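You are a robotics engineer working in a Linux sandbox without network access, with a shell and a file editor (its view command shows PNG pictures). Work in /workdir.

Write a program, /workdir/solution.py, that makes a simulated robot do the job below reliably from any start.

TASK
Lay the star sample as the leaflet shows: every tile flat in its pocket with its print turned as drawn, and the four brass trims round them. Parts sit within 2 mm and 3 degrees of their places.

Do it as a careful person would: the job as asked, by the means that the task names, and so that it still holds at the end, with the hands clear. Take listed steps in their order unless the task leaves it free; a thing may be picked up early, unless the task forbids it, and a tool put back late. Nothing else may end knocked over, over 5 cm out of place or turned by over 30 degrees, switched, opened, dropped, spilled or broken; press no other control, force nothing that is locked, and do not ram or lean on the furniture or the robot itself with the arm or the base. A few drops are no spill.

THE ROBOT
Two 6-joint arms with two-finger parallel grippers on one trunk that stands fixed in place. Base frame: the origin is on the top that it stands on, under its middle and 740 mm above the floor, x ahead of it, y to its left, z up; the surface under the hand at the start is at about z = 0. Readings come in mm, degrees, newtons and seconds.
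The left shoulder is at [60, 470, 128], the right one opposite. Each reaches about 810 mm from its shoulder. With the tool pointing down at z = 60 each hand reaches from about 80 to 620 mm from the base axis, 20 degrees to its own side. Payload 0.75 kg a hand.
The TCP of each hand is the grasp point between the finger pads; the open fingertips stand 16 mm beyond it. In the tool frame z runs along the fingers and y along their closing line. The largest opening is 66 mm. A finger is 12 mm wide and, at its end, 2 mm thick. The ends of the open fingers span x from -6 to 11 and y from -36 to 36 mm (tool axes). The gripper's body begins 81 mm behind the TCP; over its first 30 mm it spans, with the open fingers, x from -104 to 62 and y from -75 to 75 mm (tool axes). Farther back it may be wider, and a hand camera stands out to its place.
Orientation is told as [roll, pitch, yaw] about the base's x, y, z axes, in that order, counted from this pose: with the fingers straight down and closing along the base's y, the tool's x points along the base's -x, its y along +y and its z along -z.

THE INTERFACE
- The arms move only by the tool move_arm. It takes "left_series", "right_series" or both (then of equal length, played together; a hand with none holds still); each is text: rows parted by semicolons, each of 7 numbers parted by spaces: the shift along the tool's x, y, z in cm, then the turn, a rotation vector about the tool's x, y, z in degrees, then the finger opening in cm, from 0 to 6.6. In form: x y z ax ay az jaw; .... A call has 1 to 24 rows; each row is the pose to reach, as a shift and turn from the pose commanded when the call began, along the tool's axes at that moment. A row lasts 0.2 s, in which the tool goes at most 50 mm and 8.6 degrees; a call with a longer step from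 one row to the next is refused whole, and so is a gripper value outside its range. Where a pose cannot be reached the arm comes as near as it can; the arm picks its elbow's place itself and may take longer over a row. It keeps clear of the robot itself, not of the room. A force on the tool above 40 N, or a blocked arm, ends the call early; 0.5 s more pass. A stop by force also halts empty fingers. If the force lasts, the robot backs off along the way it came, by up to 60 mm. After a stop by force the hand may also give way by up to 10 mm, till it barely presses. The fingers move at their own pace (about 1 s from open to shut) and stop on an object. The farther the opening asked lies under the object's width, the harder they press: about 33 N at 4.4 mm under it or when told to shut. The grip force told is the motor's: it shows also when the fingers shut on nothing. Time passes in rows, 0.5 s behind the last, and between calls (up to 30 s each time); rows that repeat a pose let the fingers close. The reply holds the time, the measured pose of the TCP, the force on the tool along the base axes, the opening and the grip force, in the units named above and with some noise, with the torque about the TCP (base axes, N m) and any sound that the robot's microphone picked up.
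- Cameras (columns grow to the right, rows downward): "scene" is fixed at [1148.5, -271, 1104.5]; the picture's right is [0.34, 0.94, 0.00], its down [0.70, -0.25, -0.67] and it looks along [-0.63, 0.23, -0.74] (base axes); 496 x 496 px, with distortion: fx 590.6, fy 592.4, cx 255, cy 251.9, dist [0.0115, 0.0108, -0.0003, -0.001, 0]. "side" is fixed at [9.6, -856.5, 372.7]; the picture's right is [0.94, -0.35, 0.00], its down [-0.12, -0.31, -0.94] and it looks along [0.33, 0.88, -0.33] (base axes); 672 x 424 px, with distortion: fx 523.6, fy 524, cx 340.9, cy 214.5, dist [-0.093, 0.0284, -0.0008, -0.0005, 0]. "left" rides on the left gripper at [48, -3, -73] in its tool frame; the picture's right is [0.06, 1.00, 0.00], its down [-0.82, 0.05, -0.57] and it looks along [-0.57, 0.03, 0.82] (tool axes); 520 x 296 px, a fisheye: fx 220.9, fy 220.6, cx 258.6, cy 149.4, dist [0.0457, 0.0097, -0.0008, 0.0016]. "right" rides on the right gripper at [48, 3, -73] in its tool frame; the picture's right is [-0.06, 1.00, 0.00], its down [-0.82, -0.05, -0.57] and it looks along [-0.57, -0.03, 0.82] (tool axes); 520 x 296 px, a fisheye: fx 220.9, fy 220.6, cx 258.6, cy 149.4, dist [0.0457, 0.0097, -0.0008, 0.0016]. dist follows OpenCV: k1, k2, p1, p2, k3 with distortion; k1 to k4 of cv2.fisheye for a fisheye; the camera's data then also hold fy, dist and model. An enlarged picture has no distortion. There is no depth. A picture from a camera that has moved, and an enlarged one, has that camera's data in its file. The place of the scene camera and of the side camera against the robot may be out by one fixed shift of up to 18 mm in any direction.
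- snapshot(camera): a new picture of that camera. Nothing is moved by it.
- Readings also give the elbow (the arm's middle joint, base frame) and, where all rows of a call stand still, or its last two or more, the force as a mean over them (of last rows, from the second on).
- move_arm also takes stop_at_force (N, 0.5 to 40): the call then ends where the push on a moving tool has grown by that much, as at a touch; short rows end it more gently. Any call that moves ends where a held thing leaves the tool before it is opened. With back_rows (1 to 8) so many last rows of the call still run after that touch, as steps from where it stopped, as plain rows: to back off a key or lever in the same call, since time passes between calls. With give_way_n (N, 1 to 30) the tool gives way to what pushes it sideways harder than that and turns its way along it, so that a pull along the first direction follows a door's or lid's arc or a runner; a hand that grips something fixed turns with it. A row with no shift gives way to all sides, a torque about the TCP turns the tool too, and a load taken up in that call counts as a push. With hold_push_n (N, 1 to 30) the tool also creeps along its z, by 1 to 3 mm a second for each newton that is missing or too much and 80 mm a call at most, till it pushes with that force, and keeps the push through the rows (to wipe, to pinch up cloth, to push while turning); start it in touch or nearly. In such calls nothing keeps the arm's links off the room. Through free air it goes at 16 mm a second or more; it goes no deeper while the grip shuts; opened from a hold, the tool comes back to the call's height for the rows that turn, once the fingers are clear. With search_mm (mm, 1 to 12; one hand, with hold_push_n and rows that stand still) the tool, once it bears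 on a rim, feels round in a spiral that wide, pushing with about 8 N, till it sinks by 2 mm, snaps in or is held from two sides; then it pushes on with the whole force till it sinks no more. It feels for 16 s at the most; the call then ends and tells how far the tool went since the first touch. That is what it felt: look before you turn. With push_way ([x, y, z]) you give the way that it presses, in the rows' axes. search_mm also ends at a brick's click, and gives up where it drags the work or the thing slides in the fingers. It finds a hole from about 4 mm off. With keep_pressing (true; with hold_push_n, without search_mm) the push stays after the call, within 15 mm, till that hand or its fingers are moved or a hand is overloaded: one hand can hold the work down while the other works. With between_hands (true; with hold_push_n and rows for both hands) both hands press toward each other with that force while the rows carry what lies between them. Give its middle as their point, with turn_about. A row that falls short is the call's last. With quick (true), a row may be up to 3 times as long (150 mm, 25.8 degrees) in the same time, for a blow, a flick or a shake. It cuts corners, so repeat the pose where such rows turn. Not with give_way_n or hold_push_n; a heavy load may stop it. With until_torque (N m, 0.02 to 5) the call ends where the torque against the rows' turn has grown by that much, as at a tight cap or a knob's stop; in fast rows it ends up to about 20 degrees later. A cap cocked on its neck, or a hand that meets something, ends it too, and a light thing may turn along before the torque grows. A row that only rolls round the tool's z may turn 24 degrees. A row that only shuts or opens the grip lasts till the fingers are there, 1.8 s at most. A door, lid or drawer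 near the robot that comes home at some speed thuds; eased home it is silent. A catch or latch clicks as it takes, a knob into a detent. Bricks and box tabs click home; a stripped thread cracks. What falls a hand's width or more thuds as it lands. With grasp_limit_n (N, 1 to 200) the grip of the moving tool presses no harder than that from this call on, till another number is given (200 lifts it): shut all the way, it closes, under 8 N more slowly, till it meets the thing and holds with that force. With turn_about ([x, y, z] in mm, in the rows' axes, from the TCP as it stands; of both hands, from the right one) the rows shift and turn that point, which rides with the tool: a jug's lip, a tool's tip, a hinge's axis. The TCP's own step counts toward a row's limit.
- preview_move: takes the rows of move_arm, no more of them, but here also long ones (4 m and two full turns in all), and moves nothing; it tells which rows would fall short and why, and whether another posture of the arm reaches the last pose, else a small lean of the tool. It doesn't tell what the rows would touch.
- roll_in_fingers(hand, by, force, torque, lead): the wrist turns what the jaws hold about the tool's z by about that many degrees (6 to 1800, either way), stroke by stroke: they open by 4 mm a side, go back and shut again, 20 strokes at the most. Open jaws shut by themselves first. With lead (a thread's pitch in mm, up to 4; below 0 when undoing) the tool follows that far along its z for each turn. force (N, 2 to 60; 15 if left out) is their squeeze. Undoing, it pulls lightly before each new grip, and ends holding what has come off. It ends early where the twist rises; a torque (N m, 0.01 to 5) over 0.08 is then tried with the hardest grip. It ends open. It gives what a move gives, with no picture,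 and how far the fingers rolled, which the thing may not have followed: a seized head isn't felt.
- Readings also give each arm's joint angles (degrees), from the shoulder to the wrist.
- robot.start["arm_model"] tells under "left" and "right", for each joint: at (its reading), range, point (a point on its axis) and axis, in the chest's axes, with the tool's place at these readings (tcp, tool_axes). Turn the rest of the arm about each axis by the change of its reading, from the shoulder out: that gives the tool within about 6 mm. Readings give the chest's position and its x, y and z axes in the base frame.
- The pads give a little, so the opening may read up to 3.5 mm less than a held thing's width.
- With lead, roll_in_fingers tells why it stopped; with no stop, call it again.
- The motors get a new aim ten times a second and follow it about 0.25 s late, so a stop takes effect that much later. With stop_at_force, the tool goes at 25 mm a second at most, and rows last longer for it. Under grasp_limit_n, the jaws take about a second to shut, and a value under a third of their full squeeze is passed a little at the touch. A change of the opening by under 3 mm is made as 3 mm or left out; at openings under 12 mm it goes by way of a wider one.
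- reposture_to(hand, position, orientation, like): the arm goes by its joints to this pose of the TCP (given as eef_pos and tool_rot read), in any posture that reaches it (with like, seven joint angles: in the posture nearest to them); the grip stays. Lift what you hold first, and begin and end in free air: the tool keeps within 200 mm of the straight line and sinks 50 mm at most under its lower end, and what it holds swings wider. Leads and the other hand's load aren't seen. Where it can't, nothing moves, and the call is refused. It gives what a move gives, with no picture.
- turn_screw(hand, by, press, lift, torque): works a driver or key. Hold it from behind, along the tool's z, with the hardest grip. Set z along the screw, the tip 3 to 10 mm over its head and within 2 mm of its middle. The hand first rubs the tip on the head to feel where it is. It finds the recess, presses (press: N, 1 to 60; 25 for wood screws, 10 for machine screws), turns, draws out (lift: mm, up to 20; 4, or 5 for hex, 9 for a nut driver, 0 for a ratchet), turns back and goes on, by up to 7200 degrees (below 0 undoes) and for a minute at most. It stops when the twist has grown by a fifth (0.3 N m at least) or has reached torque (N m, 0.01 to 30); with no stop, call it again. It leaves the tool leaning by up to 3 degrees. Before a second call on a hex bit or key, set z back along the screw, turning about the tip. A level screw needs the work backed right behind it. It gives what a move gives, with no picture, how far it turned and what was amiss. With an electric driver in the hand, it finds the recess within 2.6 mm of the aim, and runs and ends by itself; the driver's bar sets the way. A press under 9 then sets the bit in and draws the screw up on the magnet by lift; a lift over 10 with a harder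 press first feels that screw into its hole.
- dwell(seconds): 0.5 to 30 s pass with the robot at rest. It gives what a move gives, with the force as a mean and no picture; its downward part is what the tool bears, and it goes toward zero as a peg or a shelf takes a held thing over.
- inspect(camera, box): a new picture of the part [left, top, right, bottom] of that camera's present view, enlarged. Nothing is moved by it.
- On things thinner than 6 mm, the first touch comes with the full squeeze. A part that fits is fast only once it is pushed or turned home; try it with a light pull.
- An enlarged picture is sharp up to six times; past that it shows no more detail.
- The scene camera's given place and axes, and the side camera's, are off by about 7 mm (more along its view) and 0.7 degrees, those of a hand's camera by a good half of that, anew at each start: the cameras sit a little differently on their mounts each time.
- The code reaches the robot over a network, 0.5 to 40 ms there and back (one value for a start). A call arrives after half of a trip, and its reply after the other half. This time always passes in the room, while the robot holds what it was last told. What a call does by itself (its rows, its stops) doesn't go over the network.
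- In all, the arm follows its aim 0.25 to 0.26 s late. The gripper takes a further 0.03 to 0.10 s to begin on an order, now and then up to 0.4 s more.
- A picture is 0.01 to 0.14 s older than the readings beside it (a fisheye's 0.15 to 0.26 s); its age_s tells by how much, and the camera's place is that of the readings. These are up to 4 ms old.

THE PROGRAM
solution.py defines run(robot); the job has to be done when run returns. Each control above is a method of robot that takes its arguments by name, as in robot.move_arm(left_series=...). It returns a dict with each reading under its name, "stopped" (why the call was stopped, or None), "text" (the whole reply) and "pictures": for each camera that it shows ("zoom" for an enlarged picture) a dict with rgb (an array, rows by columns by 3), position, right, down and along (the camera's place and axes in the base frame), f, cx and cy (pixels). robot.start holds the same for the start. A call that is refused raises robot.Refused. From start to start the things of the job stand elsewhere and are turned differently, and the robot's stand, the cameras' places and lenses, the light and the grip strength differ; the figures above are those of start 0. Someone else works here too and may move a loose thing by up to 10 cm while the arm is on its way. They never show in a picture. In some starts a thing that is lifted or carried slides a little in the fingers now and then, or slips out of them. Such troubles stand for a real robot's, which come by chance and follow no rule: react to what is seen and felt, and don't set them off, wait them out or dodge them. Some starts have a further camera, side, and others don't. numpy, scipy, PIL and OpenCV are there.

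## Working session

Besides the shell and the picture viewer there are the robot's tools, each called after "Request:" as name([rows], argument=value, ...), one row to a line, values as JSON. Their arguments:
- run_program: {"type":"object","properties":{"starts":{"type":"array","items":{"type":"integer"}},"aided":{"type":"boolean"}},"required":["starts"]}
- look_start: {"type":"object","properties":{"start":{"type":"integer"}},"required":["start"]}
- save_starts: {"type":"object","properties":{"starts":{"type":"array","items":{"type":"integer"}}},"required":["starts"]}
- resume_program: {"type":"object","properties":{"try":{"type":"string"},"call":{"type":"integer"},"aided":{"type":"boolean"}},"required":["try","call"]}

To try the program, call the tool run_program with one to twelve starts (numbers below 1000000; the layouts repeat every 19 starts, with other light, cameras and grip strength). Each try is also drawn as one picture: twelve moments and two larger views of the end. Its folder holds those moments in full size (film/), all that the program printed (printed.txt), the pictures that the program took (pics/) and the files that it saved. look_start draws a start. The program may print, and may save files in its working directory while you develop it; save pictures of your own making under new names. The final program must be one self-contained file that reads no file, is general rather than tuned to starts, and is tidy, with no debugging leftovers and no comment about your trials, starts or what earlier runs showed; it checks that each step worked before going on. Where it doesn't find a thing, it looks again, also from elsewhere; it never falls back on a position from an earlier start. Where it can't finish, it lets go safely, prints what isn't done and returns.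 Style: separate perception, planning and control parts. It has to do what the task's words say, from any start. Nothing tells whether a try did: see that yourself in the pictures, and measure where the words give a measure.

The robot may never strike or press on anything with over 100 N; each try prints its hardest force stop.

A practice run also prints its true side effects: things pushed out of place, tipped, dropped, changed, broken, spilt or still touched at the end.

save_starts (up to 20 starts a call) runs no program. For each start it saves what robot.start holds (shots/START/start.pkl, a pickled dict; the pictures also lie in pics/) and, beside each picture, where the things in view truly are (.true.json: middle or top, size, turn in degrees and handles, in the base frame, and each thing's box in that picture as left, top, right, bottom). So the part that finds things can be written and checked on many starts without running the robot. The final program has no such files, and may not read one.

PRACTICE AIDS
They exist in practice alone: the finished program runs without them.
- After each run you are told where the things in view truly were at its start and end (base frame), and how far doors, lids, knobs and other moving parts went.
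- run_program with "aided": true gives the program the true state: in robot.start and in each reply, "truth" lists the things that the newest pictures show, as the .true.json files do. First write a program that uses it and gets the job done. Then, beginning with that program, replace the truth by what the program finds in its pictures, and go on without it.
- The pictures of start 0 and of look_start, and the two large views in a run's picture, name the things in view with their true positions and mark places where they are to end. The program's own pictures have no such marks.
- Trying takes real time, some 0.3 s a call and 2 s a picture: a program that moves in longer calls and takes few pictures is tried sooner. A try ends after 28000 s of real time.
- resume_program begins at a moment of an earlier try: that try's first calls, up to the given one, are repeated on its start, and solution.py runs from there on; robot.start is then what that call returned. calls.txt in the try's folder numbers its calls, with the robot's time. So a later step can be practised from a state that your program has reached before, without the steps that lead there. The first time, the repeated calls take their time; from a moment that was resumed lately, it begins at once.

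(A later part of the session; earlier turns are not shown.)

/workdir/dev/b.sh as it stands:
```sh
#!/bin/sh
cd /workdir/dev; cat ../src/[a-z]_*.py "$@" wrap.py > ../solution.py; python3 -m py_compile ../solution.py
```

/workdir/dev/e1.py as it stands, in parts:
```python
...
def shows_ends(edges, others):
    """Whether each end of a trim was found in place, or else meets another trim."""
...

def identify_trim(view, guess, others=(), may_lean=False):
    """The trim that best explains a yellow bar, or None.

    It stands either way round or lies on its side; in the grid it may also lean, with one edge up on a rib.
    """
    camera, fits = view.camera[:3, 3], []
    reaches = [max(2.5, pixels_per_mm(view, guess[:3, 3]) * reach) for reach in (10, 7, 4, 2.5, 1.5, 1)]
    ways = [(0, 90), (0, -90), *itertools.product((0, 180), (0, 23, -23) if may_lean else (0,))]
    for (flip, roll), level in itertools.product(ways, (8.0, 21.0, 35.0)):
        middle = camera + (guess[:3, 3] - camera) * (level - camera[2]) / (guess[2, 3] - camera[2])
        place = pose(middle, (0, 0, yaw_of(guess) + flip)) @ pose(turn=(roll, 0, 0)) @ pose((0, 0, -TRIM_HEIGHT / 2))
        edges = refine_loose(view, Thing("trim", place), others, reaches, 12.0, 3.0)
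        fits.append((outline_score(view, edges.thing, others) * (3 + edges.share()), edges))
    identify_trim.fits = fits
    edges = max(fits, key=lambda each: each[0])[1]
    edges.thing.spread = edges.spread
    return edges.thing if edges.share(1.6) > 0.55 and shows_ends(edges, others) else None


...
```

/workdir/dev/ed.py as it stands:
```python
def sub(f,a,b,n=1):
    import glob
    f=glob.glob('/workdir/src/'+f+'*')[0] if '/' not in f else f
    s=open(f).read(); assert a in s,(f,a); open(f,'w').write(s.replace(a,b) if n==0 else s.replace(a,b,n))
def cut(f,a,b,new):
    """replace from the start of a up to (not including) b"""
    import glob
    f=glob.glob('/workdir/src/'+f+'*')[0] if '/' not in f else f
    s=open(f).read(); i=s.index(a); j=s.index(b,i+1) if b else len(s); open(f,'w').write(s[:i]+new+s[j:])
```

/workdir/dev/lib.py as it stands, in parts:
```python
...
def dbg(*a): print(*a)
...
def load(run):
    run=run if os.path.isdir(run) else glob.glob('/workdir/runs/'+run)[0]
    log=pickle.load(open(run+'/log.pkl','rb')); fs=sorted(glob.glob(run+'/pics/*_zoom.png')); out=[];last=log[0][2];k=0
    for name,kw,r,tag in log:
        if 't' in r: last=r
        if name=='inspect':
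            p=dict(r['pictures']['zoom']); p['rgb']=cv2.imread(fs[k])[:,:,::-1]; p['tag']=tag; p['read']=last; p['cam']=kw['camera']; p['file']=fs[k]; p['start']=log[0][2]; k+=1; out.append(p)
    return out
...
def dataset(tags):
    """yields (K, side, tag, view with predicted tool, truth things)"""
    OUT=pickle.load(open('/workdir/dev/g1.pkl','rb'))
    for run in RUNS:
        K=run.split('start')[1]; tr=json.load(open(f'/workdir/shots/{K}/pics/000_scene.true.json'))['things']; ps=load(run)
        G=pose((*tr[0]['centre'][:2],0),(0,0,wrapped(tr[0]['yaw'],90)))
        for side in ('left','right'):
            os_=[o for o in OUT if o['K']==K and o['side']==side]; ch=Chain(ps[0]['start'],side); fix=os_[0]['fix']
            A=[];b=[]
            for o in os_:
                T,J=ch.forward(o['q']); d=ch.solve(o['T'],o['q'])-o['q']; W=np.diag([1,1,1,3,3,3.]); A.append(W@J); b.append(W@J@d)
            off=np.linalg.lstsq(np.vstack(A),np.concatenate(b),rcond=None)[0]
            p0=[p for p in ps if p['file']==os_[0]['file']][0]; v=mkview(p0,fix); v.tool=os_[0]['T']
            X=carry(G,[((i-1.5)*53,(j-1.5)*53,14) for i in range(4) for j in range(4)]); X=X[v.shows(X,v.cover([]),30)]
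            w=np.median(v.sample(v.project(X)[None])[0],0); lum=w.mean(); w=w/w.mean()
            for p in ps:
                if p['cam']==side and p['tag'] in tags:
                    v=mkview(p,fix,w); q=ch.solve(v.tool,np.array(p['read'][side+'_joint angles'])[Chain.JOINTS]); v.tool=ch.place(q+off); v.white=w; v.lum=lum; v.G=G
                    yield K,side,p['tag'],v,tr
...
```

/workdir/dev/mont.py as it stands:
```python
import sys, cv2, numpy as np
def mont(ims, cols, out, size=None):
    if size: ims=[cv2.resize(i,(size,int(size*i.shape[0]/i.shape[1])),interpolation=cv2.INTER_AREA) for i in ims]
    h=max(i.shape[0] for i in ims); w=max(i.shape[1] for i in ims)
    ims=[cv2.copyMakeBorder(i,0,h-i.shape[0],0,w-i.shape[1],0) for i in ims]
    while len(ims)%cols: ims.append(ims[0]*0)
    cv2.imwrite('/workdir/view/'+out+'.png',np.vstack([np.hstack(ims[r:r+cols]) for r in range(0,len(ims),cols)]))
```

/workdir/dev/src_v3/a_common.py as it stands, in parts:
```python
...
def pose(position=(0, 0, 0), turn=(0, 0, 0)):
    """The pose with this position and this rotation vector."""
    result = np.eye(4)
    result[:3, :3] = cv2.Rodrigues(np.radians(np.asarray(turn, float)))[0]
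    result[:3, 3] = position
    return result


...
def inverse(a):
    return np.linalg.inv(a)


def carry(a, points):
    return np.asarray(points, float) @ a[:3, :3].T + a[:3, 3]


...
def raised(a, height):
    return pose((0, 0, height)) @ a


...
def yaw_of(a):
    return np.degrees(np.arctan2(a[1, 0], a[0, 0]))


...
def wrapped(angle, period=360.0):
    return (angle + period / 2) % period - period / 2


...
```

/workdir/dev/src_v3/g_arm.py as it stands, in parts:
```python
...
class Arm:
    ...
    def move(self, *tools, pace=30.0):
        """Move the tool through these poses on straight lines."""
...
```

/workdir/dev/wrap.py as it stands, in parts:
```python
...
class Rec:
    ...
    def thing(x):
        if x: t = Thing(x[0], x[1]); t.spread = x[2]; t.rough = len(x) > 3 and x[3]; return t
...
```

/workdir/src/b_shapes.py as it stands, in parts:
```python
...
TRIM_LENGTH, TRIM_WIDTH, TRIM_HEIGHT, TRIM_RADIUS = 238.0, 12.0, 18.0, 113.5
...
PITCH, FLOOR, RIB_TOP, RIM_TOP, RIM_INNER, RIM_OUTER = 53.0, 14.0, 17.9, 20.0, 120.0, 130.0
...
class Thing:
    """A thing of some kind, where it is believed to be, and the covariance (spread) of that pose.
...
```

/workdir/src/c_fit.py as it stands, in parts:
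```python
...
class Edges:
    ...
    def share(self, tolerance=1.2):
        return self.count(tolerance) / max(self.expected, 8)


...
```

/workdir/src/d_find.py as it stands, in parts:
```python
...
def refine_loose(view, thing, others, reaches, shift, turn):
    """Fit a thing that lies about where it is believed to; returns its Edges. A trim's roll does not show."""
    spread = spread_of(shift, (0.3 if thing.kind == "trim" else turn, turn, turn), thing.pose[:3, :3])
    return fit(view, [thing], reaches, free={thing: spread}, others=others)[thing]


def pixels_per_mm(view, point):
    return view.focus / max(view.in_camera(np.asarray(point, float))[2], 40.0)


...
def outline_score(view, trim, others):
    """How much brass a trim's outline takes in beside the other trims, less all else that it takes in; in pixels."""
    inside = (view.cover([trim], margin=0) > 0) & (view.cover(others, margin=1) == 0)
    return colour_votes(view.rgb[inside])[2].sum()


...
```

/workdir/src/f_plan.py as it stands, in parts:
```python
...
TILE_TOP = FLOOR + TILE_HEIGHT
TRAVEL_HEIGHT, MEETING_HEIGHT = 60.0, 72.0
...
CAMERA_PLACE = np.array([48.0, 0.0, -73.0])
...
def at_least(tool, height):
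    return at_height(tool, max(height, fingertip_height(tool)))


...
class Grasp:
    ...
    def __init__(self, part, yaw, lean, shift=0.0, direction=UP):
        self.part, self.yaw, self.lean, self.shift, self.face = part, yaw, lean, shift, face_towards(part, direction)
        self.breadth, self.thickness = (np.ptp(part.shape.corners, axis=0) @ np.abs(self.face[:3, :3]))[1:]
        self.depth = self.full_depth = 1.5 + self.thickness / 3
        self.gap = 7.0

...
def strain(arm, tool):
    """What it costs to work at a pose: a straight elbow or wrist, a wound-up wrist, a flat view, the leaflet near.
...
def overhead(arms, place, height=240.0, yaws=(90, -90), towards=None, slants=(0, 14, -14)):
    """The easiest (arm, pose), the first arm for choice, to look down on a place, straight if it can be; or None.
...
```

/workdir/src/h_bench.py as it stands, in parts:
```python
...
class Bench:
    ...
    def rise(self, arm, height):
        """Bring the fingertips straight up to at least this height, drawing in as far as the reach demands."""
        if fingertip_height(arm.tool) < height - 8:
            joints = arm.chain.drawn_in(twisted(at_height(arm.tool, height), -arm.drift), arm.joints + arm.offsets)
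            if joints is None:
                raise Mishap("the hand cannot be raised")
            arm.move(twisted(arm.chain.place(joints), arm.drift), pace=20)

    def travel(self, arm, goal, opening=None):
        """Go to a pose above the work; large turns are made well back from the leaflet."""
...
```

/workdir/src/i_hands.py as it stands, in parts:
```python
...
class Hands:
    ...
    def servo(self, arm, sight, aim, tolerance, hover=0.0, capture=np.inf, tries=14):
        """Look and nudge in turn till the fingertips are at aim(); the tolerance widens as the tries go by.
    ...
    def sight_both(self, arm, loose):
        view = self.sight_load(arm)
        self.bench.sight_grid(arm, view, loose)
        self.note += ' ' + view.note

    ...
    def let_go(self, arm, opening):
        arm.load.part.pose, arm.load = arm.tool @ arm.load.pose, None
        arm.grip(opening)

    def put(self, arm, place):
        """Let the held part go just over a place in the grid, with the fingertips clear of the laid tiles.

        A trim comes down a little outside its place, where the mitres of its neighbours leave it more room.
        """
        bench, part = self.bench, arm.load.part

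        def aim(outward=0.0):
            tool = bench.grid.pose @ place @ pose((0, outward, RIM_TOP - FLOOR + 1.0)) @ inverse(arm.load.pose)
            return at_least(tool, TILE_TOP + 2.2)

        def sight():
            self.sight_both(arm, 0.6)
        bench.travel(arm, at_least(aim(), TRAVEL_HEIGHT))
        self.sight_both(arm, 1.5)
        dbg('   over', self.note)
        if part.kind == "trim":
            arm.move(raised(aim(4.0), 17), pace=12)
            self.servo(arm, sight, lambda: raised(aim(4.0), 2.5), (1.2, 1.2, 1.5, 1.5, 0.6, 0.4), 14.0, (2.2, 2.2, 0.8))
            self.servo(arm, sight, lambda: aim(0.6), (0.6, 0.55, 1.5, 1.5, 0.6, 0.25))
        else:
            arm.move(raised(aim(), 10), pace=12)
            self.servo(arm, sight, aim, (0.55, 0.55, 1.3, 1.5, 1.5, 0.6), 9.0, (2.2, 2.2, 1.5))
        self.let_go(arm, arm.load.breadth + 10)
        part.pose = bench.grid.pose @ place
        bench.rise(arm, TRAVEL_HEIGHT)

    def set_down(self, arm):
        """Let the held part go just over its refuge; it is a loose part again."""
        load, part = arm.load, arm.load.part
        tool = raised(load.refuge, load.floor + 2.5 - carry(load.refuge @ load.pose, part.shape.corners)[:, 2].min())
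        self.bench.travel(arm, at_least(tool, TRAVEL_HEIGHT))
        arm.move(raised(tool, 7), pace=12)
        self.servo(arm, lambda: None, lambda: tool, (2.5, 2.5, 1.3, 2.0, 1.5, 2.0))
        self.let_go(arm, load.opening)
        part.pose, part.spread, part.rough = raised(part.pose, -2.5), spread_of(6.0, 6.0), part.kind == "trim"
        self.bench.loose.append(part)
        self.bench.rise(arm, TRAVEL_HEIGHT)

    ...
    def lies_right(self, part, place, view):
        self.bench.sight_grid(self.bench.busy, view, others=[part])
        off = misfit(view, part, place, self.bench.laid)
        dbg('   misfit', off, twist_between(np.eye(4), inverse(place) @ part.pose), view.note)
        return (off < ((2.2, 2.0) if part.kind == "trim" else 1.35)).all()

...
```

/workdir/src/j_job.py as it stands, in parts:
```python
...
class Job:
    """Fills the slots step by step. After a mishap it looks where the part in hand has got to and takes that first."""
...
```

```bash
cd /workdir/runs; for r in 024_start3 024_start6 024_start7 024_start9 024_start12 023_start5 022_start1; do echo == $r; awk '/the trim of step/{on=1; print; next} on&&/miss/{last=$0} on&&/gripped/{print} on&&/misfit/{print last; print; on=0}' $r/dbg.txt | sed 's/  */ /g; s/\[ /[/g; s/ \]/]/g' | cut -c1-210 | head -16; done
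```

```text
== 024_start3
[444 p185 t600] left the trim of step 6 at (0, 114) mm from the grid's middle from [303.57 371.17 9.84] yaw 180 lean 10 gap 7.0 shift 0 slot yaw -174
[453 p189 t613] gripped 11.2 [0.17 -0. 26.4] [0.74 0.5 0.87 0.4 0.57 0.6] [-1.1 0.1 1.2]
[467 p196 t629] miss [-0.59 0.33 0.59 -0.57 0.21 -0.01] held 0.98 seen [-0.15 -0.24 0.08 -0.03 -0.21 -0.13] -> [-0.03 -0.2 -0.02 -0.12] grid 0.83 [0.02 -0.09 -0.1 0.]
[471 p197 t637] misfit [inf inf] [-0. -1.12 -0.01 0. -0. -0.11] grid 0.99 [-0.15 1.06 -0.19 0.03]
[508 p212 t699] right the trim of step 6 at (-0, -114) mm from the grid's middle from [341.9 -329.81 10.28] yaw 180 lean 0 gap 7.0 shift 0 slot yaw 6
[518 p216 t715] gripped 11.2 [2.55 -0. 25.66] [0.92 0.5 1.01 0.4 0.68 0.6] [-0.8 0.7 0.2]
[531 p223 t727] miss [0.3 -0.37 -1.02 -0.95 0.13 -0.09] held 0.99 seen [-0.02 0.1 0.16 0.02 -0.07 0.03] -> [-0. 0.09 0.05 -0.02] grid 0.63 [0.02 0.02 -0.06 -0.06]
[535 p224 t734] misfit [0.19 0.84] [0.06 -0.48 -0.29 0. 0.07 -0.17] grid 0.94 [0.04 -1.31 0.79 0.01]
== 024_start6
[419 p172 t609] left the trim of step 6 at (114, -0) mm from the grid's middle from [333.92 449.82 11.93] yaw 0 lean 0 gap 7.0 shift 0 slot yaw -88
[428 p176 t622] gripped 11.2 [3.43 -0. 27.5] [1.03 0.5 0.94 0.4 0.66 0.6] [1.9 0.3 0.8]
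[447 p186 t641] miss [0.16 0.46 0.92 0.15 -0.02 0.1] held 0.83 seen [-0. -0.2 0.09 -0.03 -0.06 -0.18] -> [-0. -0.18 0.04 -0.02] grid 0.77 [-0.1 0.19 -0.02 0.04]
[452 p187 t650] misfit [1.04 0.55] [-0.32 -0.29 0.82 0. 0.32 0.1] grid 0.97 [0.42 0.41 0.11 0.08]
[452 p187 t650] left the trim of step 6 at (0, 114) mm from the grid's middle from [333.95 403.95 12.03] yaw 0 lean 0 gap 7.0 shift 0 slot yaw 2
[462 p191 t666] gripped 11.2 [2.31 -0. 26.36] [0.94 0.5 0.91 0.4 0.62 0.6] [1.9 -0.6 -0.7]
[479 p200 t681] miss [-0.38 -0.31 0.28 0.75 -0.31 0.24] held 0.99 seen [0.06 0.33 -0.21 0.06 -0.15 0.02] -> [0.02 0.28 -0.11 -0.1] grid 0.75 [-0.01 -0.02 -0.05 -0.07]
[483 p201 t689] misfit [inf inf] [0.27 -0.57 0.16 0. -0.31 0.31] grid 0.95 [-0.4 1.02 -0.12 0.07]
[497 p207 t711] right the trim of step 6 at (-0, -114) mm from the grid's middle from [336.3 -325.47 10.35] yaw 180 lean 0 gap 7.0 shift 0 slot yaw 2
[507 p211 t727] gripped 11.2 [2.58 0. 27.79] [0.86 0.5 1.12 0.4 0.83 0.6] [-2.3 -1.2 0.3]
[522 p219 t742] miss [-0.61 0.62 0.65 -0.28 0.02 0.04] held 0.98 seen [0.14 0.1 -0.64 0.02 -0.08 0.15] -> [-0.09 0.07 -0.25 -0.19] grid 0.81 [-0.02 0.2 -0.05 -0.02]
[526 p220 t749] misfit [1.54 0.45] [-0.62 -0.29 0.69 0. 0.65 -0.07] grid 0.84 [0.38 0.85 -0.03 -0.04]
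== 024_start7
[450 p187 t624] left the trim of step 6 at (-114, 0) mm from the grid's middle from [339.74 404.59 11.2] yaw 0 lean 10 gap 7.0 shift 0 slot yaw 85
[459 p191 t636] gripped 11.2 [0.81 0. 27.36] [0.8 0.5 0.93 0.4 0.57 0.6] [-0.1 -0.6 -0.1]
[479 p201 t658] miss [0.77 0.13 0.47 0.96 -0.32 -0.11] held 0.99 seen [0.26 0.28 0.04 0.04 0.44 0.14] -> [0.11 0.25 0.04 0.28] grid 0.69 [-0.12 -0.16 -0.15 -0.04]
[483 p202 t665] misfit [0.3 0.51] [-0.18 0.12 0.02 -0. 0.11 0.19] grid 0.97 [-0.58 0.05 0.27 -0.11]
[483 p202 t665] left the trim of step 6 at (0, 114) mm from the grid's middle from [338.88 358.37 11.52] yaw 0 lean 0 gap 7.0 shift 0 slot yaw -5
[494 p207 t678] gripped 11.2 [3.3 -0. 26.74] [1.21 0.5 0.91 0.4 0.68 0.6] [0.4 0.4 -0.3]
[509 p215 t691] miss [-0.24 0.61 0.97 0.28 0.2 0.13] held 0.99 seen [0. 0.36 0. 0.07 0.14 0.15] -> [-0. 0.31 -0.04 0.11] grid 0.73 [0.06 -0.33 -0.07 0.07]
[513 p216 t698] misfit [2.39 0.34] [-0.96 -0.11 1.46 0. 0.79 0.05] grid 0.96 [-0.73 0.22 0.23 -0.16]
[527 p222 t722] left the trim of step 6 at (0, 114) mm from the grid's middle from [317.83 124.9 16.5] yaw 0 lean 0 gap 7.0 shift 0 slot yaw -5
[538 p227 t736] gripped 11.2 [2.85 -0. 30.85] [0.84 0.5 0.91 0.4 0.51 0.6] [-0.1 -0.9 -0.2]
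[549 p233 t745] miss [0.06 0.08 -0.04 1.06 -0.42 -0.03] held 0.99 seen [-0.05 0.08 -0.6 0.02 -0.2 -0.07] -> [-0.07 0.04 -0.19 -0.19] grid 0.79 [-0.02 0.08 0.07 -0.02]
[553 p234 t752] misfit [2.48 0.24] [-0.93 -0.07 1.68 0. 0.79 0.01] grid 0.96 [-0.45 -0.08 0.39 -0.15]
[575 p243 t795] right the trim of step 6 at (-0, -114) mm from the grid's middle from [343.44 -329.84 11.49] yaw 180 lean 0 gap 7.0 shift 0 slot yaw -5
[585 p247 t810] gripped 11.2 [4.64 -0. 27.49] [0.77 0.5 1. 0.4 0.58 0.6] [2.8 2.3 0.7]
[598 p254 t822] miss [0.47 -0.04 -0.02 -1.04 -0.19 -0.02] held 0.99 seen [0.15 0.19 -0.19 0.03 0. 0.07] -> [-0.02 0.14 -0.01 -0.04] grid 0.84 [0.03 0.05 0.17 -0.05]
[602 p255 t829] misfit [1.41 0.51] [0.52 -0.21 1.14 0. -0.28 -0.15] grid 0.94 [-0.44 0.31 0.36 -0.11]
== 024_start9
[556 p226 t778] left the trim of step 6 at (0, 114) mm from the grid's middle from [299.93 400.99 10.66] yaw 180 lean 10 gap 7.0 shift 0 slot yaw -174
[565 p230 t791] gripped 10.9 [1.88 0. 27.81] [0.78 0.5 0.95 0.4 0.61 0.6] [0.3 -0.2 0.4]
[581 p238 t809] miss [-0.05 0.57 -0.6 -1.05 -0.11 -0.03] held 0.96 seen [0.17 -0.41 0.7 -0.07 0.43 -0.08] -> [0.09 -0.4 0.26 0.36] grid 0.64 [0.11 0.64 0.15 -0.05]
[585 p239 t816] misfit [0.28 0.02] [-0.06 0.01 0.44 0. -0.02 0.] grid 1.00 [0.07 0.01 0.29 -0.07]
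[588 p240 t823] left the trim of step 6 at (114, -0) mm from the grid's middle from [291.6 483.5 9.31] yaw 180 lean 10 gap 7.0 shift 0 slot yaw 96
[597 p244 t837] gripped 11.3 [0.82 -0. 29.13] [0.86 0.5 0.97 0.4 0.61 0.6] [-2.4 -0.8 -0.1]
[612 p252 t852] miss [-0.07 -0.26 -1.33 -0.97 -0.02 -0.1] held 0.80 seen [-0.2 -0.21 -0.72 -0.03 -0.47 -0.05] -> [-0.09 -0.12 -0.36 -0.41] grid 0.56 [-0.16 0.69 -0.08 -0.05]
[618 p253 t867] misfit [1.94 0.4] [-0.68 -0.2 1.34 0. 0.62 0.06] grid 0.95 [0.4 0.1 -0.04 -0.05]
[618 p253 t867] right the trim of step 6 at (-114, 0) mm from the grid's middle from [342.94 -281.69 10.1] yaw 180 lean 10 gap 7.0 shift 0 slot yaw -84
[629 p257 t884] gripped 10.9 [0.5 0. 28.05] [0.79 0.5 1.04 0.4 0.68 0.6] [0.3 0.5 0.4]
[645 p265 t901] miss [-0.6 -0. 0.66 -0.41 0.24 0.17] held 0.76 seen [0.08 -0.35 -0.34 -0.06 -0.02 0.05] -> [0.03 -0.28 -0.07 0.02] grid 0.67 [-0.3 -0.04 0.41 -0.]
[652 p266 t918] misfit [0.76 0.41] [0.15 -0.2 0.68 0. -0.25 -0.09] grid 0.89 [-0.32 1.68 0.27 -0.11]
[652 p266 t918] right the trim of step 6 at (-0, -114) mm from the grid's middle from [329.4 -330.21 9.92] yaw 180 lean 0 gap 7.0 shift 0 slot yaw 6
[662 p270 t933] gripped 10.9 [2.37 0. 25.8] [0.86 0.5 1.18 0.4 0.84 0.6] [-0.2 0.6 0.2]
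[675 p277 t946] miss [0.02 0.22 -1.39 -0.24 0.31 0.17] held 0.99 seen [-0.51 0.19 -1.74 0.03 -1.22 0.42] -> [-0.6 0.17 -1.37 -1.21] grid 0.64 [-0.2 -0.03 0.41 -0.01]
[679 p278 t953] misfit [0.84 0.97] [0.26 -0.56 0.49 0. -0.33 -0.18] grid 0.84 [0.83 0.92 -1.09 -0.01]
== 024_start12
[421 p173 t606] left the trim of step 6 at (0, 114) mm from the grid's middle from [330.96 424.76 13.9] yaw 0 lean 0 gap 7.0 shift 0 slot yaw -6
[430 p177 t619] gripped 11.2 [2.34 0. 26.81] [0.76 0.5 0.86 0.4 0.49 0.6] [-1.9 0.4 -0.1]
[443 p184 t633] miss [-0.37 0.37 0.07 0. 0.07 0.23] held 0.99 seen [-0.09 0.37 0. 0.07 -0.15 -0.04] -> [-0.01 0.31 -0.06 -0.07] grid 0.80 [-0.45 0.02 -0.15 0.08]
[447 p185 t640] misfit [0.87 0.35] [0.35 0.07 0.04 0. -0.52 -0.13] grid 1.00 [0.23 0.47 -0.39 0.1]
[447 p185 t640] left the trim of step 6 at (-114, 0) mm from the grid's middle from [341.54 353.14 12.92] yaw 0 lean 0 gap 7.0 shift 0 slot yaw 84
[456 p189 t653] gripped 11.2 [3.54 0. 25.93] [0.76 0.5 0.84 0.4 0.48 0.6] [1.1 -1.2 -1.4]
[468 p195 t668] miss [-0.58 -0.52 -1.18 0.63 0.46 -0.08] held 0.99 seen [0.08 0.38 -0.17 0.06 -0.15 0.12] -> [-0. 0.32 -0.09 -0.09] grid 0.82 [0.1 0.07 0.36 0.01]
[472 p196 t676] misfit [2.54 0.57] [0.88 -0.13 1.04 0. -1.1 -0.19] grid 0.96 [-0.31 0.96 0.17 0.08]
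[619 p251 t927] right the trim of step 6 at (114, -0) mm from the grid's middle from [176.57 11.65 -1.9] yaw 0 lean 18 gap 7.0 shift 25 slot yaw -96
[630 p255 t948] gripped 11.2 [23.01 0. 35.66] [0.81 0.5 1.02 0.4 0.72 0.6] [-0.5 -0.7 -0.3]
== 023_start5
[410 p172 t580] left the trim of step 6 at (114, -0) mm from the grid's middle from [336.2 410. 11.87] yaw 180 lean 18 gap 7.0 shift 0 slot yaw 97
[422 p177 t599] gripped 11.2 [-1.37 0. 28.1] [0.79 0.5 0.91 0.4 0.66 0.6] [-1.3 1.8 -0.1]
[439 p185 t622] miss [0.29 0.27 1.42 -0.48 0.24 -0.05] held 0.99 seen [0.19 -0.13 0.08 -0.06 0.19 0.22] -> [0.04 -0.13 0.07 0.15] grid 0.78 [-0.15 -0.7 0.01 -0.02]
[445 p186 t638] misfit [0.35 0.3] [0.15 0.02 0.06 -0. -0.18 -0.14] grid 0.99 [0.66 -1.23 -0.61 -0.18]
[445 p186 t638] left the trim of step 6 at (0, 114) mm from the grid's middle from [338.23 365.03 12.86] yaw 0 lean 0 gap 7.0 shift 0 slot yaw 7
[455 p190 t654] gripped 11.2 [3.59 -0. 27.28] [0.76 0.5 0.88 0.4 0.5 0.6] [0.4 1. -0.1]
[472 p199 t669] miss [0.56 0.6 -0.81 1.09 -0.25 0.19] held 0.96 seen [0.04 0.35 -0.18 0.06 -0.05 0.1] -> [-0. 0.29 -0.07 -0.05] grid 0.71 [-0.13 0.34 0.29 0.09]
[476 p200 t676] misfit [0.83 0.26] [-0.26 0.11 -0.51 -0. 0.32 -0.07] grid 0.96 [0.31 0.73 -0.72 -0.06]
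[476 p200 t676] right the trim of step 6 at (-0, -114) mm from the grid's middle from [371.33 -335.01 13.27] yaw 0 lean 0 gap 7.0 shift 0 slot yaw -173
[486 p204 t691] gripped 11.2 [1.94 0. 26.48] [0.88 0.5 1.18 0.4 0.85 0.6] [1.4 0.9 0.]
[502 p212 t710] miss [-0.2 -0.41 0.46 1.05 0.13 0.12] held 0.99 seen [0.13 -0.3 -0.01 -0.05 0.04 0.1] -> [0.05 -0.24 -0.04 0.05] grid 0.80 [-0.31 -1.04 -0.09 0.03]
[506 p213 t718] misfit [0.43 0.75] [0.07 -0.4 0.46 0. -0.1 -0.18] grid 0.88 [0.41 0.09 0.09 -0.06]
[506 p213 t718] right the trim of step 6 at (-114, 0) mm from the grid's middle from [339.48 -377.09 11.97] yaw 180 lean 0 gap 7.0 shift 0 slot yaw -83
[515 p217 t730] gripped 11.2 [2.51 0. 26.14] [0.81 0.5 1.04 0.4 0.62 0.6] [1.4 0.3 0.5]
[541 p225 t778] right the trim of step 6 at (-114, 0) mm from the grid's middle from [339.26 -377.86 11.61] yaw 180 lean 10 gap 7.0 shift 0 slot yaw -83
[550 p229 t790] gripped 11.2 [1.51 -0. 27.68] [0.78 0.5 1.01 0.4 0.64 0.6] [2.5 0.9 0.]
== 022_start1
[63 p21 t854] right the trim of step 6 at (-114, 0) mm from the grid's middle from [150.68 19.28 -0.79] yaw 0 lean 0 gap 7.0 shift 0 slot yaw 97
[75 p26 t872] gripped 11.2 [3.1 0. 26.39] [0.82 0.5 0.96 0.4 0.53 0.6] [0.5 1.7 0.]
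[92 p35 t887] miss [-0.15 -0.46 1.52 -0.69 -0.25 -0.17] held 0.99 seen [0.35 0.25 0.92 0.05 0.26 0.05] -> [0.11 0.26 0.37 0.32] grid 0.69 [-0.43 -0.78 -0.14 -0.02]
[98 p36 t901] misfit [0.44 0.69] [0.12 -0.23 0.19 -0. -0.21 -0.23] grid 0.97 [-0.35 0.63 -0.41 0.05]
[98 p36 t901] left the trim of step 6 at (114, -0) mm from the grid's middle from [336.6 370.22 12.48] yaw 180 lean 10 gap 7.0 shift 0 slot yaw 97
[109 p40 t920] gripped 11.2 [1.42 -0. 27.77] [0.76 0.5 0.93 0.4 0.59 0.6] [0.6 -0.5 -0.5]
[132 p51 t949] miss [-0.32 0.09 -0.4 0.72 -0.1 0.15] held 0.99 seen [0.16 0.33 -0.24 0.05 -0.02 0.05] -> [0.02 0.27 -0.12 -0.02] grid 0.67 [0.1 0.54 0.4 -0.07]
[138 p52 t965] misfit [0.11 0.2] [-0.04 -0.01 0.03 -0. 0.08 -0.09] grid 0.92 [0.21 -0.03 -0.22 0.08]
[138 p52 t965] left the trim of step 6 at (0, 114) mm from the grid's middle from [374.86 423.87 11.16] yaw 180 lean 0 gap 7.0 shift 0 slot yaw -173
[148 p56 t981] gripped 11.2 [3.06 0. 27.02] [0.8 0.5 0.93 0.4 0.52 0.6] [-1. -0.4 0.1]
[160 p62 t996] miss [-0.42 0.43 -0.71 0.22 0.01 -0.23] held 0.99 seen [-0.11 -0.31 -0.08 -0.05 -0.2 -0.] -> [-0.04 -0.23 -0.05 -0.12] grid 0.67 [0.2 0.56 -0.17 0.01]
[164 p63 t1003] misfit [1.97 0.7] [0.75 0.23 0.47 -0. -1.03 -0.24] grid 0.93 [-0.15 0.74 -0.2 0.04]
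[164 p63 t1003] right the trim of step 6 at (-0, -114) mm from the grid's middle from [341.51 -327.22 9.86] yaw 180 lean 0 gap 7.0 shift 0 slot yaw 7
[174 p67 t1018] gripped 11.2 [1.65 0. 26.04] [0.78 0.5 0.94 0.4 0.52 0.6] [0.8 -0.7 -0.5]
[189 p75 t1031] miss [-0.15 0.11 1.47 -0.02 -0.06 0.1] held 0.97 seen [0.05 0.26 -0.05 0.05 0.01 -0.1] -> [0. 0.22 -0.02 -0.01] grid 0.74 [-0.4 -0.51 -0.29 -0.02]
[193 p76 t1039] misfit [0.31 1.26] [0.2 -0.95 0.02 0. -0.1 -0.15] grid 0.86 [-0.14 0.11 0.34 0.05]
```

```bash
cd /workdir/dev; cat > /tmp/e.py <<'EOF'
import sys; sys.path.insert(0,'/workdir/dev')
from ed import *
cut('d_','def identify_trim',None,'''def identify_trim(view, guess, others=(), on_grid=False):
    """The trim that best explains a yellow bar, or None.

    It stands either way round or lies on its side; in the grid it is more likely to lean, with one edge on a rib.
    """
    camera, fits = view.camera[:3, 3], []
    reaches = [max(2.5, pixels_per_mm(view, guess[:3, 3]) * reach) for reach in (10, 7, 4, 2.5, 1.5, 1)]
    ways = [(0, 90), (0, -90), *itertools.product((0, 180), (0, 24, -24) if on_grid else (0,))]
    for (flip, roll), level in itertools.product(ways, (23.0, 35.0) if on_grid else (8.0, 21.0, 35.0)):
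        middle = camera + (guess[:3, 3] - camera) * (level - camera[2]) / (guess[2, 3] - camera[2])
        place = pose(middle, (0, 0, yaw_of(guess) + flip)) @ pose(turn=(roll, 0, 0)) @ pose((0, 0, -TRIM_HEIGHT / 2))
        edges = refine_loose(view, Thing("trim", place), others, reaches, (12.0, 3.0 if on_grid else 12.0)[0], 3.0)
        merit = 3 + edges.share() + 0.15 * shows_ends(edges, others) - 0.2 * (on_grid and abs(roll) == 90)
        fits.append((outline_score(view, edges.thing, others) * merit, edges))
    identify_trim.fits = fits
    edges = max(fits, key=lambda each: each[0])[1]
    edges.thing.spread = edges.spread
    return edges.thing if edges.share(1.6) > 0.55 and shows_ends(edges, others) else None


''')
sub('d_','(12.0, 3.0 if on_grid else 12.0)[0]','12.0')
sub('i_','((2.2, 2.0) if','((3.2, 2.0) if')
EOF
python3 /tmp/e.py; ./b.sh; cat lib.py | head -20; python3 t13.py 2>&1 | sed 's/  */ /g; s/\[ /[/g' | cut -c1-230
```

```text
import glob,pickle,sys,os,time
def dbg(*a): print(*a)
for _f in sorted(glob.glob('/workdir/src/[a-z]_*.py')): exec(compile(open(_f).read(),_f,'exec'))
from mont import mont
from scipy.optimize import least_squares
np.set_printoptions(precision=2,suppress=True,linewidth=200)
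def load(run):
    run=run if os.path.isdir(run) else glob.glob('/workdir/runs/'+run)[0]
    log=pickle.load(open(run+'/log.pkl','rb')); fs=sorted(glob.glob(run+'/pics/*_zoom.png')); out=[];last=log[0][2];k=0
    for name,kw,r,tag in log:
        if 't' in r: last=r
        if name=='inspect':
            p=dict(r['pictures']['zoom']); p['rgb']=cv2.imread(fs[k])[:,:,::-1]; p['tag']=tag; p['read']=last; p['cam']=kw['camera']; p['file']=fs[k]; p['start']=log[0][2]; k+=1; out.append(p)
    return out
def read_pose(r,side): return frame(r[side+'_eef_pos'],Rotation.from_euler('xyz',r[side+'_tool_rot'],degrees=True).as_matrix()@TOOL_DOWN)
def mkview(p,fix=np.eye(4),white=(1,1,1)):
    T=read_pose(p['read'],p['cam']); C=frame(p['position'],np.array([p['right'],p['down'],p['along']]).T)
    return View(p,fix@inverse(T)@C,T,p['read'][p['cam']+'_grip_width'],white)
def draw(view,found,s=1.5,gamma=0.7):
    im=cv2.resize((255*np.clip(view.rgb[:,:,::-1]/255,0,1)**gamma).astype(np.uint8),None,fx=s,fy=s,interpolation=cv2.INTER_CUBIC)
024_start3 197 cam [-1. -8. 217.] misfit [inf inf] [-0.36 -1.61 3.14 -23.99 0.09 -0.12] 11756/0.85/1/-24 10332/0.70/1/-90 9496/0.62/0/-24 9458/0.53/0/-24 8953/0.45/0/24
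024_start3 199 cam [-3. -4. 216.] misfit [inf inf] [-0.35 -1.59 3.24 -23.99 0.06 -0.11] 11491/0.82/1/-24 9829/0.74/0/-24 9373/0.52/1/-90 9162/0.52/0/-24 8742/0.42/0/24
024_start3 203 cam [-2. -4. 216.] misfit [inf inf] [-0.36 -1.6 3.17 -23.99 0.03 -0.12] 11290/0.79/1/-24 9853/0.62/1/-90 9639/0.68/0/-24 8465/0.52/0/90 8446/0.43/0/24
024_start3 206 cam [0. -2. 216.] misfit [inf inf] [-0.36 -1.53 3.25 -23.99 0.07 -0.13] 10734/0.66/1/-24 9332/0.63/0/-24 9142/0.47/1/-90 8433/0.43/0/24 8416/0.41/0/-24
024_start3 207 cam [0. -2. 217.] misfit [inf inf] [-0.27 -1.59 3.18 -23.99 0.08 -0.1 ] 10846/0.72/1/-24 9284/0.53/1/-90 8087/0.42/0/-24 7483/0.59/1/-0 7413/0.10/1/24
024_start3 208 cam [1. 13. 218.] misfit [inf inf] [-0.45 -1.52 3.42 -24. 0.06 -0.13] 9165/0.56/1/-24 9159/0.55/1/-24 8021/0.96/1/-0 7962/0.46/1/-90 7853/0.91/1/-0
024_start3 209 cam [-2. -2. 217.] misfit [inf inf] [-0.32 -1.57 3.18 -23.99 0.09 -0.11] 10639/0.71/1/-24 8983/0.49/1/-90 8448/0.42/0/-24 7518/0.58/1/-0 7305/0.11/1/24
024_start6 201 cam [-3. 4. 228.] misfit [inf inf] [-0.17 -1.2 3.14 -24. -0.08 0.67] 9565/0.92/1/-24 9515/0.90/1/-24 9013/0.91/1/-90 8446/0.86/0/90 7968/0.78/0/90
024_start6 203 cam [-3. 8. 226.] misfit [inf inf] [-0.05 -1.08 3.35 -24.01 0.04 0.69] 9111/0.86/1/-24 9075/0.88/1/-24 8671/0.88/1/-90 8283/0.58/1/24 8040/0.83/0/90
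024_start6 204 cam [-6. 7. 227.] misfit [inf inf] [-0.15 -1.14 3.21 -24.01 -0.01 0.68] 9096/0.87/1/-24 9089/0.86/1/-24 8651/0.87/1/-90 8165/0.85/0/90 7649/0.60/0/-24
024_start6 207 cam [-7. 8. 226.] misfit [inf inf] [-0.02 -1.11 3.39 -24.01 0.03 0.69] 9277/0.88/1/-24 9243/0.86/1/-24 8714/0.90/1/-90 7169/0.48/0/-24 6498/0.66/1/-0
024_start12 196 cam [-1. -0. 222.] misfit [2.48 0.64] [2.74 -0.1 2.53 0. 0.05 -0.14] 7230/0.98/1/0 7108/0.70/1/0 6758/0.82/0/-0 6645/0.75/0/0 5572/0.47/1/24
024_start12 198 cam [4. 1. 222.] misfit [2.24 0.86] [2. -0.16 0.87 -0. -0.06 -0.23] 7235/0.98/1/-0 6839/0.84/0/-0 6814/0.79/0/0 6748/0.88/0/0 5597/0.41/1/24
024_start12 199 cam [8. -2. 222.] misfit [2.18 0.89] [5.96 -0.03 8.19 -0. -0.14 -0.18] 7155/0.89/1/-0 7090/0.90/1/0 6706/0.82/0/-0 6549/0.83/0/0 5462/0.49/1/-24
024_start12 200 cam [5. 2. 222.] misfit [2.2 0.94] [6.17 0.14 8.65 -0. -0.12 -0.27] 7211/0.88/1/-0 7187/0.90/1/-0 6775/0.81/0/-0 6534/0.74/0/0 5444/0.38/1/24
024_start12 201 cam [0. 1. 220.] misfit [0.89 0.51] [2.75 -0.07 2.92 0. 0.06 -0.14] 7346/0.98/1/0 7020/0.73/1/0 6879/0.83/0/-0 6871/0.82/0/-0 5576/0.48/1/24
024_start12 202 cam [2. 2. 222.] misfit [2.31 0.83] [5.97 0.22 8.58 -0. -0.1 -0.25] 7264/0.88/1/-0 7125/0.91/1/0 6959/0.83/0/-0 6803/0.80/0/-0 5489/0.33/1/24
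024_start12 205 cam [0. 1. 221.] misfit [2.65 0.54] [1.9 -0.11 1.25 -0. -0.09 -0.12] 7176/0.95/1/-0 6949/0.78/1/-0 6891/0.82/0/0 6732/0.81/0/0 5489/0.48/1/24
024_start7 216 cam [-5. 4. 233.] misfit [0.75 0.47] [-1.76 0.24 2.2 -0. 0.12 -0.06] 6369/0.96/1/-0 6129/0.85/0/0 6119/0.83/0/0 5936/0.86/0/-0 5195/0.60/1/-24
024_start7 218 cam [-5. 8. 231.] misfit [0.75 0.41] [-1.84 0.32 2.23 -0. 0.15 -0.08] 6486/0.96/1/-0 5980/0.83/0/0 5973/0.88/0/-0 5769/0.71/0/0 4993/0.43/1/-24
024_start7 220 cam [7. -2. 232.] misfit [0.82 0.45] [-1.7 0.46 1.73 0. 0.01 -0.08] 6300/0.97/1/0 6198/0.77/1/0 5904/0.81/0/0 5828/0.83/0/-0 5161/0.48/1/24
024_start7 221 cam [-2. 5. 232.] misfit [0.61 0.31] [-1.79 0.28 2.29 -0. 0.16 -0.1 ] 6100/0.77/1/-0 6010/0.82/0/0 6000/0.86/0/-0 5760/0.68/0/-0 4868/0.43/1/24
024_start7 222 cam [-3. 6. 232.] misfit [0.7 0.46] [-1.79 0.29 2.33 -0. 0.17 -0.08] 6319/0.96/1/-0 5955/0.82/0/0 5790/0.87/0/-0 5624/0.69/0/0 5268/0.46/1/-24
024_start7 234 cam [-5. 4. 232.] misfit [0.36 0.25] [-1.44 0.28 2.44 -0. 0.11 0.03] 6281/0.90/1/-0 6140/0.86/0/0 6087/0.85/0/0 6021/0.87/0/-0 5042/0.60/1/-24
024_start7 238 cam [6. -2. 232.] misfit [0.58 0.6 ] [-1.4 0.5 1.99 0. 0.01 -0.02] 6325/0.97/1/0 6298/0.81/1/-0 5984/0.83/0/0 5891/0.83/0/-0 5264/0.58/1/24
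024_start7 243 cam [-2. 5. 233.] misfit [0.43 0.27] [-1.57 0.28 2.41 -0. 0.13 -0.05] 6393/0.96/1/-0 6109/0.85/0/0 6089/0.85/0/0 6026/0.87/0/-0 5201/0.55/1/-24
024_start7 264 cam [-4. 6. 231.] misfit [0.28 0.38] [-1.23 0.5 3.01 -0. 0.14 0. ] 6522/0.96/1/-0 6111/0.86/0/-0 6033/0.85/0/0 6031/0.83/0/0 5460/0.61/1/-24
024_start7 266 cam [5. -1. 231.] misfit [0.17 0.56] [-0.97 0.62 2.73 -0. 0.13 0.01] 6587/0.96/1/-0 6153/0.87/0/0 6099/0.83/0/0 6032/0.83/0/0 5344/0.52/1/24
024_start7 267 cam [-3. 5. 231.] misfit [0.25 0.37] None 6181/0.86/0/0 6095/0.83/0/0 6083/0.87/0/-0 6032/0.77/1/-0 5192/0.59/1/-24
024_start7 268 cam [-6. 5. 230.] misfit [0.21 0.46] [-0.97 0.68 3.36 -0. 0.11 0.14] 6530/0.96/1/-0 6169/0.86/0/0 6111/0.85/0/0 6082/0.82/0/0 5151/0.56/1/-24
024_start7 282 cam [-7. 8. 235.] misfit [0.11 0.55] [-0.05 -0.03 3.53 -0. 0.03 -0.17] 5332/0.89/1/-0 5288/0.94/1/-0 5106/0.85/1/0 5076/0.81/0/0 4767/0.83/1/24
```

```bash
cd /workdir/dev; cat > /tmp/e.py <<'EOF'
import sys; sys.path.insert(0,'/workdir/dev')
from ed import *
sub('f_','1.5 + self.thickness / 3','4.5 + self.thickness / 12')
cut('i_','    def put(','    def set_down','''    def put(self, arm, place):
        """Let the held part go just over a place in the grid, with the fingertips clear of the laid tiles.

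        A trim comes down outside its place, where the mitres of its neighbours leave it more room, and is
        lowered into its channel, since it would tip over if it fell on the channel's edge.
        """
        bench, part = self.bench, arm.load.part

        def aim(outward=0.0, bottom=RIM_TOP + 1):
            tool = bench.grid.pose @ place @ pose((0, outward, bottom - FLOOR)) @ inverse(arm.load.pose)
            return at_least(tool, TILE_TOP + 2.2)

        def sight():
            self.sight_both(arm, 0.6)
        bench.travel(arm, at_least(aim(), TRAVEL_HEIGHT))
        self.sight_both(arm, 1.5)
        dbg('   over', self.note)
        if part.kind == "trim":
            arm.move(raised(aim(4.0), 17), pace=12)
            self.servo(arm, sight, lambda: aim(4.0, RIM_TOP + 3.5), (1.2, 1.2, 1.5, 1.5, 0.6, 0.4), 14.0, (2.2, 2.2, 0.8))
            self.servo(arm, sight, lambda: aim(0.6), (0.7, 0.7, 1.5, 1.5, 0.6, 0.3))
            self.servo(arm, sight, lambda: aim(0.2, FLOOR + 2), (1.0, 0.9, 1.0, 1.8, 0.7, 0.45))
        else:
            arm.move(raised(aim(), 10), pace=12)
            self.servo(arm, sight, aim, (0.55, 0.55, 1.3, 1.5, 1.5, 0.6), 9.0, (2.2, 2.2, 1.5))
        self.let_go(arm, arm.load.breadth + 10)
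        part.pose = bench.grid.pose @ place
        bench.rise(arm, TRAVEL_HEIGHT)

''')
EOF
python3 /tmp/e.py; cat > t6.py <<'EOF'
from lib import *
class R: pass
r=R(); r.start=pickle.load(open('/workdir/shots/1/start.pkl','rb'))
job=Job(r); b=job.bench
G=[json.load(open(f'/workdir/shots/{K}/pics/000_scene.true.json'))['things'][0] for K in range(19)]
print(np.array([(*g['centre'][:2],wrapped(g['yaw'],90)) for g in G]).T.round())
for gx,gy in ((270,0),(317,0),(350,0),(350,60),(380,0),(400,0)):
    grid=pose((gx,gy,0),(0,0,5)); out=[]
    for s in b.slots:
        if s.kind=='trim':
            P=grid@s.pose; c=overhead(b.arms,P,towards=grid[:3,3],slants=(14,-14))
            out.append(c and '%s %.1f cam %s'%(c[0].side[0],strain(*c),carry(inverse(P),carry(c[1],CAMERA_PLACE)).round()))
            c=overhead(b.arms,P); out.append(c and '(%.1f %d)'%(strain(*c),carry(inverse(P),carry(c[1],CAMERA_PLACE))[1]))
    print(gx,gy,*out,sep=' | ')
EOF
python3 t6.py; python3 t5.py 0 6 12
```

```text
[[318. 317. 307. 316. 335. 317. 308. 310. 311. 326. 320. 347. 340. 254. 319. 320. 339. 269. 334.]
 [ 17.  12.   6.  15. -40.  14.  50.   9.   5.  56.   2.   6.   7.  59.   1.  61. -33. -42.  26.]
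 [  0.   6.  -1.   6.   0.   7.   2.  -5.   1.   7.  -1.  -2.  -6.  -7.  -2.  -3.   0.   1.   1.]]
270 | 0 | l 0.1 cam [  0.  55. 219.] | (0.0 0) | l 0.1 cam [ -0.  55. 219.] | (0.0 0) | r 0.1 cam [ -0.  55. 219.] | (0.0 0) | l 0.0 cam [  0. -55. 219.] | (2.7 0)
317 | 0 | l 0.1 cam [  0.  55. 219.] | (0.1 0) | l 0.5 cam [ -0.  55. 219.] | (0.0 0) | r 0.1 cam [ -0.  55. 219.] | (0.1 0) | l 1.2 cam [  0. -55. 219.] | (1.2 -54)
350 | 0 | l 0.1 cam [  0.  55. 219.] | (0.2 0) | r 0.1 cam [ -0.  55. 219.] | (0.2 0) | r 0.1 cam [ -0.  55. 219.] | (0.0 0) | l 1.9 cam [  0. -55. 219.] | (1.9 -54)
350 | 60 | l 0.1 cam [  0.  55. 219.] | (0.0 0) | l 0.1 cam [ -0.  55. 219.] | (0.0 0) | r 0.7 cam [ -0.  55. 219.] | (0.1 0) | l 0.0 cam [  0. -55. 219.] | (1.4 0)
380 | 0 | l 0.1 cam [  0.  55. 219.] | (0.2 0) | r 0.4 cam [  0.  55. 219.] | (0.6 0) | r 0.1 cam [ -0.  55. 219.] | (0.0 0) | l 5.4 cam [  0. -55. 219.] | (5.4 -54)
400 | 0 | l 0.1 cam [  0.  55. 219.] | (0.1 0) | r 1.0 cam [  0.  55. 219.] | (0.0 0) | r 0.2 cam [ -0.  55. 219.] | (0.0 0) | r 6.5 cam [  0. -55. 219.] | (6.5 -54)
10 10 [318.    19.12  61.39] [array([  2.19,  10.1 , 120.1 ,   0.44,  59.85,   1.89]), array([44.1 , 25.53, 95.47, 56.47, 48.21,  4.39]), array([49.66, 24.21, 97.32, 57.27, 43.92,  7.4 ]), array([79.62, 38.58, 71.03, -1.82, 80.28, -9.96])]
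10 10 [318.    27.61  74.12] [array([  7.87,  10.57, 119.41,   1.58,  59.99,   6.92]), array([47.1 , 29.57, 88.47, 54.41, 47.72,  9.68]), array([ 46.59,  20.21, 104.01,  59.34,  44.72,   2.18]), array([ 78.96,  32.7 ,  81.62,  -1.97,  75.57, -10.43])]
0 l0/0 l0/1 l0/0 r10/0 l10/0 l0/0 r18/0 r0/0 l0/0 l0/0 r0/0 r0/0 l0/0 r0/0 r0/0 r18/1 [H 6 l [153.  16.]] [H 6 r [153.  16.]] l0/0 l18/1 r0/1 r0/0 8s
10 10 [308.    42.12  61.39] [array([ -3.37,  10.15, 120.03,  -0.68,  59.85,  -3.02]), array([ 42.79,  21.87, 101.66,  58.23,  47.77,   0.72]), array([52.58, 26.09, 94.14, 56.16, 42.54, 10.97]), array([ 43.7 ,  20.25, 100.23,   7.52,  67.  ,  40.26])]
10 10 [308.    37.88  61.39] [array([  19.65,   -6.19,  141.55,   -5.83,   35.3 , -155.9 ]), array([49.88, 31.39, 85.28, 53.31, 46.54, 13.16]), array([ 45.31,  16.6 , 109.85,  61.09,  44.51,  -1.32]), array([ 79.12,  24.91,  95.15,  -2.01,  69.82, -10.07])]
6 l0/0 l0/0 l0/0 r10/0 l0/0 l10/0 r10/1 r0/0 l0/0 l0/0 r0/0 r0/0 l0/0 r0/0 r26/1 r10/0 [H 6 l [ 340. -181.]] [H 6 r [143.  60.]] l0/1 l0/0 r0/0 r0/2 9s
10 10 [330.     9.12  61.39] [array([  3.84,  10.21, 119.92,   0.78,  59.89,   3.35]), array([43.92, 28.1 , 91.01, 55.09, 49.38,  6.34]), array([47.6 , 24.3 , 97.15, 57.09, 45.45,  6.13]), array([ 77.12,  38.55,  71.07,  -2.26,  80.19, -12.35])]
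10 10 [330.    17.61  74.12] [array([  6.23,  10.4 , 119.64,   1.25,  59.96,   5.46]), array([45.18, 29.78, 88.08, 54.25, 49.21,  8.55]), array([46.3 , 22.65, 99.93, 57.93, 45.76,  3.95]), array([ 76.55,  34.43,  78.52,  -2.39,  76.84, -12.76])]
12 l0/0 l10/0 l10/0 r10/0 l18/0 l0/0 r0/0 r10/1 l0/0 l0/0 r0/0 r0/0 l10/0 r18/2 r0/0 r0/0 [H 6 l [175.  11.]] [H 6 r [175.  11.]] l0/0 l0/1 r18/1 r0/0 9s
```

```bash
cd /workdir/dev; ./b.sh; ls ../runs/024_start9 ../runs/024_start9/film | head -40; ls /workdir/runs/*.* 2>/dev/null | head
```

```text
../runs/024_start9:
calls.txt
dbg.txt
film
film.png
fits.pkl
log.pkl
pics
printed.txt
solution.py
states.pkl

../runs/024_start9/film:
00_0s.png
01_36s.png
02_78s.png
03_123s.png
04_180s.png
05_253s.png
06_313s.png
07_437s.png
08_611s.png
09_752s.png
10_882s.png
11_981s.png
```

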